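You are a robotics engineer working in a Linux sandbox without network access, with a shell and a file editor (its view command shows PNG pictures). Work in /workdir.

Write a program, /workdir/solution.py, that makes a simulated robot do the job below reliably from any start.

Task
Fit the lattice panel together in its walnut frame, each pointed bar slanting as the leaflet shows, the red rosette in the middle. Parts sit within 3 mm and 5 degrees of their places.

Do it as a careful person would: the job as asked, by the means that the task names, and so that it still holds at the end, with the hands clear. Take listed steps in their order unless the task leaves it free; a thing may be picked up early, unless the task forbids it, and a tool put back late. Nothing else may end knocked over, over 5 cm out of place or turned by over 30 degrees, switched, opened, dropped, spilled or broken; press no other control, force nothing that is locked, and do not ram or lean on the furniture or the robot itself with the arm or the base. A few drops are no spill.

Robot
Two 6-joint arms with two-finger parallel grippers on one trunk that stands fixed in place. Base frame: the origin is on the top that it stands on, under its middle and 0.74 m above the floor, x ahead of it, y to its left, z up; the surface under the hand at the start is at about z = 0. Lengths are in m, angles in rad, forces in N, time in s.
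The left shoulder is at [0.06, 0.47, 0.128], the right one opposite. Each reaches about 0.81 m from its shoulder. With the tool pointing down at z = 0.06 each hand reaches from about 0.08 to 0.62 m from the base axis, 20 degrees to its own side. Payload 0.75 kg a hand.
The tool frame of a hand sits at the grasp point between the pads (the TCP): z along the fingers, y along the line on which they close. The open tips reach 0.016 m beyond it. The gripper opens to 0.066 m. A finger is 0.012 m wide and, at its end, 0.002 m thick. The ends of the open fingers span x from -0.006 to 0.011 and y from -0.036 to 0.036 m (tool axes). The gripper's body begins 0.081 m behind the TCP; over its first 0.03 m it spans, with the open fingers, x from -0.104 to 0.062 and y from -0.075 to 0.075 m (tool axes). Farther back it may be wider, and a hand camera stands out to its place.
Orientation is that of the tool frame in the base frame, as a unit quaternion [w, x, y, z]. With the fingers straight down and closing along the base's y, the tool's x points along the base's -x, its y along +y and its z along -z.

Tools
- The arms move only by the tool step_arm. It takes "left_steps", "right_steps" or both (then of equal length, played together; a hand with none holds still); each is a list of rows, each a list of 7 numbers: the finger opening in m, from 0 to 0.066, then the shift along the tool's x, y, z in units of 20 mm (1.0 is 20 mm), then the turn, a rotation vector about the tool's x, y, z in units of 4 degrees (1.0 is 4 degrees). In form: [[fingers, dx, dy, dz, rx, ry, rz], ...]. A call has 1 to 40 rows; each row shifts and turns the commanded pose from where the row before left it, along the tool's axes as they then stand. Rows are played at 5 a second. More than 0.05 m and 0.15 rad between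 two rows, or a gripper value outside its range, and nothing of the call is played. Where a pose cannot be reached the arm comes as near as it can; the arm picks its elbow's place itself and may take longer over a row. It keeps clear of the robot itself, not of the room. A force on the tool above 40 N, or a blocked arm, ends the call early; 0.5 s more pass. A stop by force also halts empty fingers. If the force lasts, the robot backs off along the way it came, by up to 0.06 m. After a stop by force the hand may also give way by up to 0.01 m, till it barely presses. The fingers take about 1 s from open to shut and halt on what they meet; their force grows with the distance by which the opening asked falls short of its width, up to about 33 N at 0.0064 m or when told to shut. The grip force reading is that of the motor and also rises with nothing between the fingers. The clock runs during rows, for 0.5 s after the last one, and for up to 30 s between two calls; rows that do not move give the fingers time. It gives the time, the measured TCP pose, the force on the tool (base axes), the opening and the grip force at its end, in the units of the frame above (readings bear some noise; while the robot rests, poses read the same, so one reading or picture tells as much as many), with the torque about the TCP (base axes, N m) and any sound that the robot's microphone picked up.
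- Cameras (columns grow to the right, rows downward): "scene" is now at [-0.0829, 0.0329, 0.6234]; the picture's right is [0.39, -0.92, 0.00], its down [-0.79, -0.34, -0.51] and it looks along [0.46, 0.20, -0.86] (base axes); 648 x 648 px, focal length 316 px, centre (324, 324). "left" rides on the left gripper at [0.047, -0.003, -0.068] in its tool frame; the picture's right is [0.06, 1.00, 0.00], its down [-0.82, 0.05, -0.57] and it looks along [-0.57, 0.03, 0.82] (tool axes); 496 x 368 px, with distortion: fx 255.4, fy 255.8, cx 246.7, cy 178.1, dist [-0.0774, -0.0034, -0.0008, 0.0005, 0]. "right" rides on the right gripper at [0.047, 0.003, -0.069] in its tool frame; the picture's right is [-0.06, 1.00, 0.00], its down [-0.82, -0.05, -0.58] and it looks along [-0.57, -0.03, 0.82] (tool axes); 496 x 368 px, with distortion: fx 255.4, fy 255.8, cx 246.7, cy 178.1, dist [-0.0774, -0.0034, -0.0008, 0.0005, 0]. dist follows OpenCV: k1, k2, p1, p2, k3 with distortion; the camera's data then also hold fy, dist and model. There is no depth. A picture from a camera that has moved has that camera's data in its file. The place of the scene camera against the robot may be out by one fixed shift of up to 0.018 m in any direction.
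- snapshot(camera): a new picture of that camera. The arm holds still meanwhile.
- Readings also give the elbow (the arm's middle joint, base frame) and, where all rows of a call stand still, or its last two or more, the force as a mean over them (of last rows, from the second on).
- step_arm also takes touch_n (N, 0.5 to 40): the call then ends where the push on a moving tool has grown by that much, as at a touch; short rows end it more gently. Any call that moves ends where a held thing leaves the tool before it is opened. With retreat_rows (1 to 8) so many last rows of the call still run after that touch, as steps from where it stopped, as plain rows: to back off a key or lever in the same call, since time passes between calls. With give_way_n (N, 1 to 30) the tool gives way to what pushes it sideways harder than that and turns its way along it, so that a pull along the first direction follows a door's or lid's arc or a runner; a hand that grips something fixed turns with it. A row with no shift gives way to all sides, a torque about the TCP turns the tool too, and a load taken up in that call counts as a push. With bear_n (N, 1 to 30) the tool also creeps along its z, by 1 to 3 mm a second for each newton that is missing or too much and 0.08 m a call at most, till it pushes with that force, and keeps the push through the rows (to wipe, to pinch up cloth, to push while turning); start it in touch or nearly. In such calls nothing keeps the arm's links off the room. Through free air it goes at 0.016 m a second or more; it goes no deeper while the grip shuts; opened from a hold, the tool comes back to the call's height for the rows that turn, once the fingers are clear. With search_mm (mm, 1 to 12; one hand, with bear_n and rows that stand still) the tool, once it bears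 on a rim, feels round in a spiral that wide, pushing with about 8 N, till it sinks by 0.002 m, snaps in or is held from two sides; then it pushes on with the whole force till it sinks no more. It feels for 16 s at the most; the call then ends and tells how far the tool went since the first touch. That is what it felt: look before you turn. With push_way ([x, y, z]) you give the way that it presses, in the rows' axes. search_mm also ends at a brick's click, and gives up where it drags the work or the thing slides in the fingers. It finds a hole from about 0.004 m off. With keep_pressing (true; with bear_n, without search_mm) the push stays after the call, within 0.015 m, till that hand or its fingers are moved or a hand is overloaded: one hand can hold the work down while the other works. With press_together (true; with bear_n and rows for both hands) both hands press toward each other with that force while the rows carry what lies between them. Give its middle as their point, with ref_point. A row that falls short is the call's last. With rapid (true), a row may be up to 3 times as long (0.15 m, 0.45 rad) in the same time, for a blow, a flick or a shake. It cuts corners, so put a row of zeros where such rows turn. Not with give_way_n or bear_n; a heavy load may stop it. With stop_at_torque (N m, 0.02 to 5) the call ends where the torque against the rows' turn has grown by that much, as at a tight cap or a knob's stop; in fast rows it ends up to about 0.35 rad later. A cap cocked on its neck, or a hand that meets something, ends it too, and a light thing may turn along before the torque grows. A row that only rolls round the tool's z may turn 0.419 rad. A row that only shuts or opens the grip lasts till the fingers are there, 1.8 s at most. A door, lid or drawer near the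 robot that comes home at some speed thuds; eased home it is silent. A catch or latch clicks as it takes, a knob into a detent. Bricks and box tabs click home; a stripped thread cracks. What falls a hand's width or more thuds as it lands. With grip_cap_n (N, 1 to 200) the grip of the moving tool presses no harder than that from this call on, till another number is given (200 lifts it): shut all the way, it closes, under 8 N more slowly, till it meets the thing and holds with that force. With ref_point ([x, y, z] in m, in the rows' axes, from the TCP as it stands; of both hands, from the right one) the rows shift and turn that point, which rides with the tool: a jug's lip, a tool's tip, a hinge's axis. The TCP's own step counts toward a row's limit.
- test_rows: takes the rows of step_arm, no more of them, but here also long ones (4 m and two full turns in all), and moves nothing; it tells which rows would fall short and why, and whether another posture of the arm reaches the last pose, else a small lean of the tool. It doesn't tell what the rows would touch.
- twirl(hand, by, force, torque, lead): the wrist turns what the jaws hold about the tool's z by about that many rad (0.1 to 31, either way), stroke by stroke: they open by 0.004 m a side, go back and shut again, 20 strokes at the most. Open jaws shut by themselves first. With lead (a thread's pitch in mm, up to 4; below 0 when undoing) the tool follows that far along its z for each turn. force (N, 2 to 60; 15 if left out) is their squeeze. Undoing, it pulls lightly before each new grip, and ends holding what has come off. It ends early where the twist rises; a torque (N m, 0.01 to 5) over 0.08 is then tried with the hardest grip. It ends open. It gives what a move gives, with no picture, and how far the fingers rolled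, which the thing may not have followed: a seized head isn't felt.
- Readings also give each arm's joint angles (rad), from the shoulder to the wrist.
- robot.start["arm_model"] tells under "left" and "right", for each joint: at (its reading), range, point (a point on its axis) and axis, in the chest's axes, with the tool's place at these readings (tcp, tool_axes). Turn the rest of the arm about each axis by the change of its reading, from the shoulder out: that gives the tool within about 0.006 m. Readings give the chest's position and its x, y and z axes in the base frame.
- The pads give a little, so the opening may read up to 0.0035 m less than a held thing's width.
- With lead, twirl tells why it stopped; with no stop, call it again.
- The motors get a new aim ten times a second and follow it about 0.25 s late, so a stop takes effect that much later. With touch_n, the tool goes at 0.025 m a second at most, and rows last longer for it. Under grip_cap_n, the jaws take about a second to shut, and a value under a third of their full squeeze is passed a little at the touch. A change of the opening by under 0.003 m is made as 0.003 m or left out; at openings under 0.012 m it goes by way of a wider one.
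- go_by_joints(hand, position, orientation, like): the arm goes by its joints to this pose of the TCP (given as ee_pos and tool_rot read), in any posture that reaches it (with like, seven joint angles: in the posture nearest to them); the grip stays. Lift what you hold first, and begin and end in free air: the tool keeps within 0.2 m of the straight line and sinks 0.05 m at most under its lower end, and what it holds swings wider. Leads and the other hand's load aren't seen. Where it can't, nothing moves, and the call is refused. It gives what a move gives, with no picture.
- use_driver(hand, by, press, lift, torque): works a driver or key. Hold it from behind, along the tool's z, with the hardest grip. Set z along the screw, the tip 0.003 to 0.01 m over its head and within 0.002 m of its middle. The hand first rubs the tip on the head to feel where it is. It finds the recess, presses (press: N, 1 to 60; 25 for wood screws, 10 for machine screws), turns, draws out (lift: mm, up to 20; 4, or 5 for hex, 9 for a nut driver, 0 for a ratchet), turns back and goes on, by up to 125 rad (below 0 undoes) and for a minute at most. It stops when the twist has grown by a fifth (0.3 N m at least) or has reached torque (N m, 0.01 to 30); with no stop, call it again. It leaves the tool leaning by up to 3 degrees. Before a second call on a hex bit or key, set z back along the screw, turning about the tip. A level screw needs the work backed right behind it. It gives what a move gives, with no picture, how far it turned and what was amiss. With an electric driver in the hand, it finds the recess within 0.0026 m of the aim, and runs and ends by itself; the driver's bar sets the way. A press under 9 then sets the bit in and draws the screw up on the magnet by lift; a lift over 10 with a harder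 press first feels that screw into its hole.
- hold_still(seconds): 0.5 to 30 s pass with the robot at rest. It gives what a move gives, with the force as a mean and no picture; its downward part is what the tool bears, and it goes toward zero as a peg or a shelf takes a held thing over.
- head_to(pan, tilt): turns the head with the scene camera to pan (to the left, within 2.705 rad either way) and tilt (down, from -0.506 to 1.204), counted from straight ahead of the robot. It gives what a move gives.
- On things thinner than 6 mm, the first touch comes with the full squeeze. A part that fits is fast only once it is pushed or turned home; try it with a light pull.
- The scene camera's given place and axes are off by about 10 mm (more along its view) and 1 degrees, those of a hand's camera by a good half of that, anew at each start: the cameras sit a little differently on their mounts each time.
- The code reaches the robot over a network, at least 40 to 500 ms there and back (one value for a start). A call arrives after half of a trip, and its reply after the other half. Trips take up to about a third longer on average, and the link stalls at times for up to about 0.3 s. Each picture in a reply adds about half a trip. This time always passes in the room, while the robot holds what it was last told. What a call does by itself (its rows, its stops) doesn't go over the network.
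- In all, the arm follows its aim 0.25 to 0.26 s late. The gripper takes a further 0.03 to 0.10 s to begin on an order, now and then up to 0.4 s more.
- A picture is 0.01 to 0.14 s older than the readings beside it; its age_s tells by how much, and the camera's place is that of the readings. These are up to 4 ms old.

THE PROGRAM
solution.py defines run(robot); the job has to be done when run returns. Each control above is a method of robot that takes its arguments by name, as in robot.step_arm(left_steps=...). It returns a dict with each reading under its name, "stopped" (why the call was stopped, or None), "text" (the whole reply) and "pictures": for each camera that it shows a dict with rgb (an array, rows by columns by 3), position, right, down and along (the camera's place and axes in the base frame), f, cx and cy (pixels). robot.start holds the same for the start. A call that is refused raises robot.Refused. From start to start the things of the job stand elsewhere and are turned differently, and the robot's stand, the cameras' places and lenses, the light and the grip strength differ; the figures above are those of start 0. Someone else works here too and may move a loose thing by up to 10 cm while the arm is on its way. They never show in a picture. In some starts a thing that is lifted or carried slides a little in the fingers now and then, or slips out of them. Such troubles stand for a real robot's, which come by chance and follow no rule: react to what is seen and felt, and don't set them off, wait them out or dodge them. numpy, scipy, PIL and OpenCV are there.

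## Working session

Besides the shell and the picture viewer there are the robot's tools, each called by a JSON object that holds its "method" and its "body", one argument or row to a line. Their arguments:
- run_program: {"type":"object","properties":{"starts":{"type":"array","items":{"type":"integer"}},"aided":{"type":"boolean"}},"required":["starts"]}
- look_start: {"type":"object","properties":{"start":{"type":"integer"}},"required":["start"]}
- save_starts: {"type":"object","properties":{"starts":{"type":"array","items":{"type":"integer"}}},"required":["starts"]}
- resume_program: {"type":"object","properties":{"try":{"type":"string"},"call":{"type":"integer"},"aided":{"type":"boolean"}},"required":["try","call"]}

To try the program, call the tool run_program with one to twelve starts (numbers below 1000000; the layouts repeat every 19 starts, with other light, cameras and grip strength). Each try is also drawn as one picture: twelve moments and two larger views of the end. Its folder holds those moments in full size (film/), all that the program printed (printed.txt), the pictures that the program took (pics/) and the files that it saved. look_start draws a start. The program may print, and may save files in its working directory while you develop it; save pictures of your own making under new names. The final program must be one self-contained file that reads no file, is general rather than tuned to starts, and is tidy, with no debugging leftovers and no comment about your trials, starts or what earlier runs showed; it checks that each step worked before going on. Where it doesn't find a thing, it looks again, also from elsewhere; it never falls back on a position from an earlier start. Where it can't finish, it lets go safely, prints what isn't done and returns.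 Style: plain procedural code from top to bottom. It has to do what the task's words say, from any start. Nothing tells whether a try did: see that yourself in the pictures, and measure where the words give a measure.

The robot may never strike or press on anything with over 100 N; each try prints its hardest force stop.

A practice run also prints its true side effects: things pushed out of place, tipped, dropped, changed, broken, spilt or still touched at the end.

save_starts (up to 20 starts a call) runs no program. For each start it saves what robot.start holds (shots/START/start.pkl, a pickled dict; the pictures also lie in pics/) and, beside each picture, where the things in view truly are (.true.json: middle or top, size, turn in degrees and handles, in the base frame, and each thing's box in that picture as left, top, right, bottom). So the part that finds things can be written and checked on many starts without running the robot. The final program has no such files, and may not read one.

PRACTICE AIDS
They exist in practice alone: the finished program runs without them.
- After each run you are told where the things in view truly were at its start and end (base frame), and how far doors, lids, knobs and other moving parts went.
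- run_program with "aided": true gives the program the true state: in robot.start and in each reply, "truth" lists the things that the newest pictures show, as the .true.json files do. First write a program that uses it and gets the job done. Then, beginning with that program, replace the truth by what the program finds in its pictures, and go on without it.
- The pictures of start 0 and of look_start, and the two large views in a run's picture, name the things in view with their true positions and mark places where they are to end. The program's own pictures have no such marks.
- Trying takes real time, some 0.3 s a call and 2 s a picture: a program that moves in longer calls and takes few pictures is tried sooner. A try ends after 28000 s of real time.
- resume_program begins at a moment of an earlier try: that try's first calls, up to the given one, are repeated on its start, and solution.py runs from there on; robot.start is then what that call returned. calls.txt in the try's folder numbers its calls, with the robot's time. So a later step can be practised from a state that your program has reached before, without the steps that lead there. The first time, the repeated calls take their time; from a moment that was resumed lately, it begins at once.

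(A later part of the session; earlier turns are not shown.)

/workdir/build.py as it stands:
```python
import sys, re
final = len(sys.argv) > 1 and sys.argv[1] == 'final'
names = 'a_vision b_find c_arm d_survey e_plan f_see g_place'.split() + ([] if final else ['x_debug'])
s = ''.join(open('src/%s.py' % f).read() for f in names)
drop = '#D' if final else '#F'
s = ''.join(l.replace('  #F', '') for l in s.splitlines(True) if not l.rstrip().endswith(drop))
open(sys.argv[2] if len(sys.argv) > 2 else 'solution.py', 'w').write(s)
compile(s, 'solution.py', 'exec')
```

```bash
cd /workdir; python3 build.py final /tmp/final.py; sed -n 1,450p /tmp/final.py
```

```text
"""Fits the lattice panel together in its walnut frame.

Both hands and the scene camera are calibrated on the frame, and the bars' slants are read from the leaflet. Then each part
is found, gripped and worked into its place, one foot first, while the hand's camera tracks both the part and the panel.
Poses are 4 x 4 matrices in the base frame unless said otherwise; lengths are in m and angles in rad.
"""
import cv2
import numpy as np
from scipy.optimize import least_squares, linear_sum_assignment
from scipy.spatial.transform import Rotation

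MAT, FELT, WALNUT, MAPLE, OAK, RED, BLACK, WHITE, ANY, NOT_RED = range(10)
# per material: mean and spread of ln(R/G), ln(B/G) and ln(brightness / the mat's brightness)
COLOURS = np.array([
    [-0.14, -0.125, -0.15, 0.045, 0.045, 0.40],
    [-0.13, 0.19, -0.55, 0.06, 0.08, 0.35],
    [0.25, -0.15, -0.55, 0.075, 0.07, 0.55],
    [0.04, -0.17, 0.30, 0.05, 0.065, 0.30],
    [0.18, -0.46, -0.05, 0.07, 0.11, 0.42],
    [0.85, -0.25, -0.45, 0.28, 0.16, 0.50],
    [-0.02, -0.02, -1.30, 0.05, 0.06, 0.45],
    [-0.02, 0.00, 0.25, 0.04, 0.045, 0.35]])
# per material: how readily it passes for each of them in glare or deep shade
ALIKE = np.float32([
    [1.0, 0.2, 0.0, 0.0, 0.0, 0.0, 0.3, 0.1],
    [0.1, 1.0, 0.0, 0.0, 0.0, 0.0, 0.8, 0.0],
    [0.0, 0.0, 1.0, 0.0, 0.1, 0.1, 0.2, 0.0],
    [0.0, 0.0, 0.1, 1.0, 0.3, 0.0, 0.0, 0.9],
    [0.0, 0.0, 0.4, 0.4, 1.0, 0.0, 0.0, 0.1],
    [0.0, 0.0, 0.1, 0.0, 0.0, 1.0, 0.0, 0.0],
    [0.0, 0.0, 0.0, 0.0, 0.0, 0.0, 1.0, 0.0],
    [0.0, 0.0, 0.0, 0.0, 0.0, 0.0, 0.0, 1.0],
    [0.8, 0.8, 0.8, 0.8, 0.8, 0.8, 0.8, 0.8],
    [0.9, 0.9, 0.9, 0.9, 0.9, 0.0, 0.9, 0.9]])
# so many points on one edge count for about as much as that edge can
LINE = 10


# ---------------------------------------------------------------- poses

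def turn(v):
    return cv2.Rodrigues(np.array(v, float))[0]


def turn_of(R):
    return Rotation.from_matrix(R).as_rotvec()


def squared(axes):
    """The rotation matrix nearest to these three axes."""
    return Rotation.from_matrix(np.array(axes).T).as_matrix()


def placed(p, R=None):
    T = np.eye(4)
    T[:3, 3] = p
    if R is not None:
        T[:3, :3] = R
    return T


def flat(x, y, z, yaw):
    """A level pose."""
    return placed([x, y, z], turn([0, 0, yaw]))


def yaw_of(T):
    return np.arctan2(T[1, 0], T[0, 0])


def wrapped(angle, period=2 * np.pi):
    return (angle + period / 2) % period - period / 2


def inv(T):
    return placed(-T[:3, :3].T @ T[:3, 3], T[:3, :3].T)


def apply(T, P):
    return np.asarray(P, float) @ T[:3, :3].T + T[:3, 3]


def twist(d):
    """The pose of a shift and a rotation vector."""
    return placed(d[:3], turn(d[3:]))


def twist_of(T):
    return np.r_[T[:3, 3], turn_of(T[:3, :3])]


# ---------------------------------------------------------------- models of the parts

def prism(outline, z0, z1, material):
    """A convex upright prism as planes (normal, offset); the outline runs anticlockwise."""
    a = np.array(outline, float)
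    d = np.roll(a, -1, 0) - a
    n = np.c_[d[:, 1], -d[:, 0]] / np.linalg.norm(d, axis=1)[:, None]
    planes = np.c_[n, np.zeros(len(a)), (n * a).sum(1)]
    return np.vstack([planes, [0, 0, 1, z1], [0, 0, -1, -z0]]), material


def box(x0, x1, y0, y1, z0, z1, material):
    return prism([(x0, y0), (x1, y0), (x1, y1), (x0, y1)], z0, z1, material)


def rim(outline, z, closed=True):
    """The level edges along an outline."""
    pts = [(x, y, z) for x, y in outline]
    return list(zip(pts, pts[1:] + pts[:1] if closed else pts[1:]))


def posts(outline, z0, z1):
    """The upright edges at an outline's corners."""
    return [((x, y, z0), (x, y, z1)) for x, y in outline]


def shape(solids, edges, spacing=0.002):
    """A model to track: its solids and points spread along its edges."""
    points, tangents, ids = [], [], []
    for k, (a, b) in enumerate(edges):
        a, b = np.array(a, float), np.array(b, float)
        length = np.linalg.norm(b - a)
        n = max(2, round(length / spacing)) if length > 0.003 else 1
        points.append(a + (b - a) * ((np.arange(n) + 0.5) / n)[:, None])
        tangents.append(np.tile((b - a) / n, (n, 1)))
        ids += [k] * n
    return dict(solids=solids, points=np.vstack(points), tangents=np.vstack(tangents), ids=np.array(ids))


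def rotated(solids, edges, Q):
    return [(np.c_[p[:, :3] @ Q.T, p[:, 3]], m) for p, m in solids], [(Q @ a, Q @ b) for a, b in edges]


def frame_shape(OUT=0.1077, IN=0.09215, POCKET=0.0971, SLOT=0.0045, PITCH=0.032, TOP=0.022, FLOOR=0.0063):
    solids, edges = [box(-IN, IN, -IN, IN, 0, FLOOR, FELT)], []
    line = [(IN, -IN)]
    for c in (-PITCH, PITCH):
        line += [(IN, c - SLOT), (POCKET, c - SLOT), (POCKET, c + SLOT), (IN, c + SLOT)]
    line.append((IN, IN))
    for k in range(4):
        side = [box(POCKET, OUT, -OUT, OUT, 0, TOP, WALNUT), box(IN, POCKET, -IN, IN, 0, FLOOR, FELT)]
        for a, b in ((-POCKET, -PITCH - SLOT), (-PITCH + SLOT, PITCH - SLOT), (PITCH + SLOT, POCKET)):
            side.append(box(IN, POCKET, a, b, 0, TOP, WALNUT))
        outer = [(OUT, -OUT), (OUT, OUT)]
        lines = rim(line, TOP, False) + rim(line, FLOOR, False) + posts(line[1:-1], FLOOR, TOP)
        lines += rim(outer, TOP, False) + posts(outer[:1], 0, TOP)
        side, lines = rotated(side, lines, turn([0, 0, k * np.pi / 2]))
        solids += side
        edges += lines
    return shape(solids, edges)


def strip_shape(notch_up, L=0.0965, W=0.004, H=0.009, PITCH=0.032, NOTCH=0.0048):
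    s = 1 if notch_up else -1
    solids = [box(-L, L, -W, W, *sorted((0, -s * H)), MAPLE)]
    profile = [(-L, -s * H), (-L, s * H)]
    for a, b in ((-L, -PITCH - NOTCH), (-PITCH + NOTCH, PITCH - NOTCH), (PITCH + NOTCH, L)):
        solids.append(box(a, b, -W, W, *sorted((0, s * H)), MAPLE))
    for c in (-PITCH, PITCH):
        profile += [(c - NOTCH, s * H), (c - NOTCH, 0), (c + NOTCH, 0), (c + NOTCH, s * H)]
    profile += [(L, s * H), (L, -s * H)]
    edges = [((x, -W, z), (x, W, z)) for x, z in profile if abs(x) == L]
    for y in (-W, W):
        pts = [(x, y, z) for x, z in profile]
        edges += list(zip(pts, pts[1:] + pts[:1]))
    return shape(solids, edges)


def flat_strip_shape(L=0.0965, W=0.009, H=0.004):
    outline = [(-L, -W), (L, -W), (L, W), (-L, W)]
    return shape([prism(outline, -H, H, MAPLE)], rim(outline, H) + rim(outline, -H) + posts(outline, -H, H))


def bar_shape(roll, L=0.039, W=0.004, H=0.009, POINT=0.0043):
    outline = [(-L, 0), (POINT - L, -W), (L - POINT, -W), (L, 0), (L - POINT, W), (POINT - L, W)]
    edges = rim(outline, H) + rim(outline, -H) + posts(outline, -H, H)
    return shape(*rotated([prism(outline, -H, H, OAK)], edges, turn([roll, 0, 0])), 0.0015)


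def rosette_shape(R=0.0269, H=0.013):
    ring = [(R * np.cos(a), R * np.sin(a)) for a in np.arange(48) * np.pi / 24]
    return shape([prism(ring, -H, H, RED)], rim(ring, H) + rim(ring, -H))


# ---------------------------------------------------------------- pictures, and fitting models to them

def colour_features(rgb):
    ln = np.log(rgb + 8)
    return np.stack([ln[..., 0] - ln[..., 1], ln[..., 2] - ln[..., 1], np.log(rgb.mean(-1) + 8)], -1)


def mat_colour(F, known):
    """Among these pixels' colour features, those of the mat, the greenest large surface; the known ones if little of it shows."""
    F = F[F[:, 2] > min(4.0, np.median(F[:, 2]))]
    if known is None:
        hues = np.arange(-0.6, 0.6, 0.01)
        counts = np.histogram2d(F[:, 0], F[:, 1], np.r_[hues, 0.6] - 0.005)[0]
        counts = cv2.GaussianBlur(counts, (0, 0), 2)
        best = np.argmax(counts * (counts > 0.05 * counts.max()) * np.exp(-20 * (hues[:, None] + hues)))
        known = np.r_[hues[best // len(hues)], hues[best % len(hues)], 5.0]
    alike = F[np.linalg.norm(F[:, :2] - known[:2], axis=1) < 0.08]
    return np.r_[np.median(alike[:, :2], 0), np.percentile(alike[:, 2], 70)] if len(alike) > 1000 else known


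def camera_pose(pic):
    return placed(pic['position'], squared([pic['right'], pic['down'], pic['along']]))


def undistorted(pic):
    """A picture as a pinhole camera would have taken it."""
    rgb = pic['rgb'].astype(np.float32)
    f, cx, cy = pic['f'], pic['cx'] - 0.5, pic['cy'] - 0.5
    valid = np.ones(rgb.shape[:2], np.uint8)
    if 'dist' in pic:
        K = np.array([[f, 0, cx], [0, pic['fy'], cy], [0, 0, 1]])
        cx, cy, size = cx + 35, cy + 25, (rgb.shape[1] + 70, rgb.shape[0] + 50)
        maps = cv2.initUndistortRectifyMap(K, np.array(pic['dist'], float), None,
                                           np.array([[f, 0, cx], [0, f, cy], [0, 0, 1]]), size, cv2.CV_32FC1)
        rgb = np.clip(cv2.remap(rgb, *maps, cv2.INTER_CUBIC), 0, 255)
        valid = cv2.erode(cv2.remap(valid, *maps, cv2.INTER_NEAREST), np.ones((5, 5), np.uint8))
    return dict(rgb=rgb, valid=valid, fingers=np.zeros_like(valid), f=f, c=np.array([cx, cy]), T=camera_pose(pic))


def classified(view, mat=None):
    """The view with the likelihood of each material at each pixel; colours are judged against the mat's."""
    features = colour_features(cv2.GaussianBlur(view['rgb'], (0, 0), 0.9))
    mat = mat_colour(features[::2, ::2][(view['valid'] > view['fingers'])[::2, ::2]], mat)
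    F = (features - (mat - [*COLOURS[MAT, :2], 0])).astype(np.float32)
    grain = (2.0 / np.exp(features[..., 2]))[..., None] ** 2 * np.float32([1, 1, 0])
    score = []
    for c in COLOURS.astype(np.float32):
        var = c[3:] ** 2 + grain
        score.append(-3.5 * np.log1p(((F - c[:3]) ** 2 / var).sum(-1) / 4) - 0.5 * np.log(var.prod(-1)))
    score = np.exp(np.stack(score, -1))
    likely = score / score.sum(-1, keepdims=True) * view['valid'][..., None]
    return dict(view, likely=likely.astype(np.float32), mat=mat)


def pixels(view, P):
    X = apply(inv(view['T']), P)
    return X[..., :2] / np.maximum(X[..., 2:], 1e-3) * view['f'] + view['c']


def rays(view, uv):
    d = np.concatenate([(uv - view['c']) / view['f'], np.ones(uv.shape[:-1] + (1,))], -1) @ view['T'][:3, :3].T
    return d / np.linalg.norm(d, axis=-1, keepdims=True)


def sample(image, uv):
    uv = uv.astype(np.float32)
    flat_uv = uv.reshape(-1, uv.shape[-2], 2)
    layers = [np.ascontiguousarray(image[..., k:k + 4]) for k in range(0, image.shape[2], 4)]
    parts = [cv2.remap(layer, flat_uv, None, cv2.INTER_LINEAR) for layer in layers]
    return np.concatenate([p.reshape(uv.shape[:-1] + (-1,)) for p in parts], -1)


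def cast(bodies, origin, dirs):
    """Distance, material and surface normal of what each ray meets first; the mat if nothing else."""
    dist = np.full(len(dirs), 9.0)
    material = np.full(len(dirs), MAT)
    normal = np.tile([0, 0, 1.0], (len(dirs), 1))
    for body in bodies:
        R = body['T'][:3, :3]
        o, d = (origin - body['T'][:3, 3]) @ R, dirs @ R
        radius = np.linalg.norm(body['shape']['points'], axis=1).max() + 0.003
        near = np.flatnonzero(o @ o - (d @ o) ** 2 < radius ** 2)
        d = d[near].T
        for planes, m in body['shape']['solids']:
            slope = planes[:, :3] @ d
            t = (planes[:, 3] - planes[:, :3] @ o)[:, None] / np.where(slope == 0, 1e-12, slope)
            entries = np.where(slope < 0, t, -9)
            t0 = entries.max(0, initial=-9)
            hit = (t0 > 0) & (t0 < np.where(slope < 0, 9, t).min(0, initial=9)) & (t0 < dist[near] - 1e-6)
            k = near[hit]
            dist[k], material[k] = t0[hit], m
            normal[k] = planes[entries[:, hit].argmax(0), :3] @ R.T
    return dist, material, normal


def visible_edges(view, bodies):
    """The models' edge points that the view should show, with the materials on their two sides."""
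    tracked = [k for k, b in enumerate(bodies) if 'sigma' in b]
    owner = np.concatenate([np.full(len(bodies[k]['shape']['points']), k) for k in tracked])
    local = np.vstack([bodies[k]['shape']['points'] for k in tracked])
    ids = np.concatenate([bodies[k]['shape']['ids'] for k in tracked])
    P = np.vstack([apply(bodies[k]['T'], bodies[k]['shape']['points']) for k in tracked])
    step = np.vstack([bodies[k]['shape']['tangents'] @ bodies[k]['T'][:3, :3].T for k in tracked])
    uv = pixels(view, P)
    along = pixels(view, P + step) - uv
    span = np.linalg.norm(along, axis=1)
    h, w = view['fingers'].shape
    origin = view['T'][:3, 3]
    ok = (uv > 3).all(1) & (uv < [w - 4, h - 4]).all(1) & ((P - origin) @ view['T'][:3, 2] > 0.02) & (span > 0.3)
    k = np.flatnonzero(ok)
    held = np.array([b.get('held', False) for b in bodies])[owner]
    k = k[held[k] | (view['fingers'][uv[k, 1].astype(int), uv[k, 0].astype(int)] == 0)]
    k = k[cast(bodies, origin, rays(view, uv[k]))[0] > np.linalg.norm(P[k] - origin, axis=1) - 4e-4]
    n = np.c_[-along[k, 1], along[k, 0]] / span[k, None]
    probes = uv[k, None] + n[:, None] * np.array([-3, -0.4, 0.4, 3])[:, None]
    _, material, normal = cast(bodies, origin, rays(view, probes).reshape(-1, 3))
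    material, up = material.reshape(-1, 4), normal[:, 2].reshape(-1, 4) > 0.7
    own = np.array([b['shape']['solids'][0][1] for b in bodies])[owner[k]]
    behind = (held[k] | (own == RED))[:, None] & (material != own[:, None])
    material, up = np.where(behind, np.where(own == RED, NOT_RED, ANY)[:, None], material), up | behind
    plain = (material[:, 0] == material[:, 1]) & (material[:, 2] == material[:, 3])
    sharp = (up[:, 0] == up[:, 1]) & (up[:, 2] == up[:, 3])
    good = plain & ((material[:, 1] != material[:, 2]) | (sharp & (up[:, 1] != up[:, 2])))
    weight = np.minimum(span[k] / 4, 1) * np.where(sharp, 1, 0.15)
    k = k[good]
    line = np.unique(owner[k] * 1000 + ids[k], return_inverse=True)[1]
    return dict(owner=owner[k], local=local[k], uv=uv[k], n=n[good], a=material[good, 1], b=material[good, 2],
                rising=np.where(up[good, 2], 1, -1), weight=weight[good], line=line)


def find_edges(view, e, reach):
    """For each expected edge point, the offset in pixels to the real edge, whether there is one, and whether a finger hides it."""
    s = np.arange(-reach - 4, reach + 4.1, 0.5)
    uv = e['uv'][:, None] + e['n'][:, None] * s[:, None]
    side = np.c_[e['n'][:, 1], -e['n'][:, 0]][:, None]
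    rgb = (sample(view['rgb'], uv - side) + sample(view['rgb'], uv) + sample(view['rgb'], uv + side)) / 3
    likely = sample(view['likely'], uv)
    rows = np.arange(len(uv))
    pa, pb = (np.einsum('nsm,nm->ns', likely, ALIKE[e[k]]) for k in 'ab')
    match = np.sqrt((pa[:, :-16] + pa[:, 3:-13]) * (pb[:, 16:] + pb[:, 13:-3])) / 2
    change = (rgb[:, 10:-6] - rgb[:, 6:-10]) / np.sqrt(rgb[:, 8:-8].mean(-1, keepdims=True) + 20)
    same = e['a'] == e['b']
    brighter = change.sum(-1) * e['rising'][:, None] / 1.7
    strength = np.where(same[:, None], np.maximum(brighter, -0.7 * brighter), np.linalg.norm(change, axis=-1))
    score = match * np.minimum(strength, 1 + 0.2 * strength) * (1 - 0.35 * (s[8:-8] / reach) ** 2)
    best = score.argmax(1)
    found = (match[rows, best] > 0.4) & (strength[rows, best] > np.where(same, 1.2, 0.9)) & (best > 0) & (best < score.shape[1] - 1)
    window = rgb[rows[:, None], best[:, None] + np.arange(2, 15)]
    towards = window[:, -3:].mean(1) - window[:, :3].mean(1)
    slope = np.maximum((np.diff(window, axis=1) * towards[:, None]).sum(-1), 0) ** 2 + 1e-9
    offset = s[8:-8][best] + (slope * np.arange(-2.75, 2.8, 0.5)).sum(1) / slope.sum(1)
    middle = likely[:, len(s) // 2 - 5:len(s) // 2 + 6]
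    hidden = (middle[..., BLACK] + 1 - middle.sum(-1)).max(1) > 0.5
    return offset, found, hidden


def match_edges(views, bodies, reach):
    """The edge points of all the views, each with what was found near it; None if there are hardly any."""
    matches = []
    for k, view in enumerate(views):
        e = visible_edges(view, bodies)
        if len(e['uv']) >= 5:
            offset, found, hidden = find_edges(view, e, reach)
            matches.append(dict(e, target=e['uv'] + e['n'] * offset[:, None], found=found, hidden=hidden,
                                view=np.full(len(found), k), line=e['line'] * len(views) + k))
    return {key: np.concatenate([e[key] for e in matches]) for key in matches[0]} if matches else None


def fit(views, bodies, reaches=(12, 6, 3, 2)):
    """Moves the bodies, each within its sigma, until their edges lie on those in the views, which are all of one camera.
    Those that ride also move with the first. Each gets its support: the share of its edges in sight that were met."""
    sigma = np.concatenate([b.get('sigma', np.zeros(6)) for b in bodies])
    rides = np.array([b.get('rides', False) for b in bodies])
    pivots = [placed(b.get('pivot', np.zeros(3))) for b in bodies]
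    x, free = np.zeros(len(sigma)), sigma > 0
    f, centre = views[0]['f'], views[0]['c']
    for b in bodies:
        b.update(support=0.0, met=0.0, shown=0.0)
    for reach in reaches:
        e = match_edges(views, bodies, reach)
        if e is None:
            return None
        eyes = np.array([view['T'] for view in views])[e['view']]
        trust = e['found'] * e['weight']
        trust /= 1 + np.bincount(e['line'], trust)[e['line']] / LINE
        for tolerance in (reach, reach * 0.6, reach * 0.35, reach * 0.25):
            Ts = np.array([b['T'] for b in bodies])
            P = np.einsum('nij,nj->ni', Ts[e['owner'], :3, :3], e['local']) + Ts[e['owner'], :3, 3]
            X = np.einsum('nji,nj->ni', eyes[:, :3, :3], P - eyes[:, :3, 3])
            error = ((e['target'] - X[:, :2] / X[:, 2:] * f - centre) * e['n']).sum(1)
            g = np.einsum('nij,nj->ni', eyes[:, :3, :3], f / X[:, 2:] * np.c_[e['n'], -(e['n'] * X[:, :2]).sum(1) / X[:, 2]])
            J = np.zeros((len(X), len(sigma)))
            for k, T in enumerate(Ts @ pivots):
                moved = (e['owner'] == k) | (rides[e['owner']] & (k == 0))
                if free[6 * k]:
                    J[moved, 6 * k:6 * k + 6] = np.c_[g[moved] @ T[:3, :3], np.cross(P[moved] - T[:3, 3], g[moved]) @ T[:3, :3]]
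            J = J[:, free] * sigma[free]
            weight = trust / (1 + (error / tolerance) ** 2) ** 2 / (0.35 + 0.1 * reach) ** 2
            H = J.T @ (J * weight[:, None]) + np.eye(free.sum())
            d = np.zeros(len(sigma))
            d[free] = np.linalg.solve(H, J.T @ (weight * error) - x[free] / sigma[free]) * sigma[free]
            x += d
            carry = bodies[0]['T'] @ twist(d[:6]) @ inv(bodies[0]['T'])
            for k, b in enumerate(bodies):
                if free[6 * k]:
                    b['T'] = (carry @ b['T'] if rides[k] else b['T']) @ pivots[k] @ twist(d[6 * k:6 * k + 6]) @ inv(pivots[k])
    e['good'] = e['found'] & (np.abs(error) < 1.1)
    cov = np.zeros((len(sigma), len(sigma)))
    cov[np.ix_(free, free)] = np.linalg.inv(H) * np.outer(sigma[free], sigma[free])
    for k, b in enumerate(bodies):
        weight = e['weight'] * (e['owner'] == k) / (1 + np.bincount(e['line'], e['weight'])[e['line']] / LINE)
        met, shown = weight[e['good']].sum(), weight[e['good'] | ~e['hidden']].sum()
        b.update(met=met, shown=shown, support=met / (shown + 0.3), cov=cov[6 * k:6 * k + 6, 6 * k:6 * k + 6])
    return e


# ---------------------------------------------------------------- finding things

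# A strip is a lower one if its notches are on top and an upper one if they are underneath; a flat part lies on its side.
SHAPES = dict(frame=frame_shape(), lower=strip_shape(True), upper=strip_shape(False), strip=strip_shape(False), bar=bar_shape(0),
              rosette=rosette_shape(), flat_strip=flat_strip_shape(), flat_bar=bar_shape(np.pi / 2))
SORT = {kind: 'strip' if kind in ('lower', 'upper') else kind for kind in SHAPES}
FAMILY = {kind: sort.replace('flat_', '') for kind, sort in SORT.items()}
# per sort: materials, half length, half width and height
OUTLINES = dict(frame=([WALNUT], 0.1077, 0.1077, 0.022), rosette=([RED], 0.0275, 0.0275, 0.026),
                strip=([MAPLE, WHITE], 0.0965, 0.004, 0.018), flat_strip=([MAPLE, WHITE], 0.0965, 0.009, 0.008),
                bar=([OAK], 0.037, 0.004, 0.018), flat_bar=([OAK], 0.038, 0.009, 0.008))
# per family: the headings, in degrees, at which it is looked for
YAWS = dict(frame=np.arange(-45, 45, 3), strip=np.arange(-90, 90, 2.5), bar=np.arange(-90, 90, 6), rosette=[0])
# how far a leaflet leans back per height; the middle and half size of the table's map, and the size of its cells
LEAN = 0.364
TABLE = (np.array([0.33, 0.0]), np.array([0.36, 0.8]))
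CELL = 0.004


def table_grid(centre, half, cell):
    """A grid of points on the table."""
    xs, ys = (c + np.arange(-h, h + cell / 2, cell) for c, h in zip(centre, np.broadcast_to(half, 2)))
    return np.stack(np.meshgrid(xs, ys, 0.0, indexing='ij'), -1)[:, :, 0]


def seen_at(view, P):
    """The likelihood of each material where the view shows these points; all zero outside the picture."""
    ahead = (P - view['T'][:3, 3]) @ view['T'][:3, 2] > 0.02
    return sample(view['likely'], np.where(ahead[..., None], pixels(view, P), -9))


def outline_masks(kind, yaw, cell):
    """From above: the inside of a thing, a band along its sides and the spots beyond its ends."""
    _, length, width, _ = OUTLINES[kind]
    n = int(np.ceil((np.hypot(length, width) + 0.014) / cell))
    x, y = np.meshgrid(np.arange(-n, n + 1) * cell, np.arange(-n, n + 1) * cell, indexing='ij')
    u, v = np.abs(x * np.cos(yaw) + y * np.sin(yaw)), np.abs(y * np.cos(yaw) - x * np.sin(yaw))
    if kind == 'frame':
        off = np.abs(np.maximum(u, v) - 0.1) - 0.0077
    elif kind == 'rosette':
        off = np.hypot(u, v) - length
    else:
        off = np.maximum(u - length, v - width)
    band = (off > 0.005) & (off < 0.011)
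    masks = [off < -0.001, band, band & (v < width) if width < length else band]
    return [m.astype(np.float32) / m.sum() for m in masks]


def find_things(view, kind, centre, half, cell, least=0.5, base=0.0):
```

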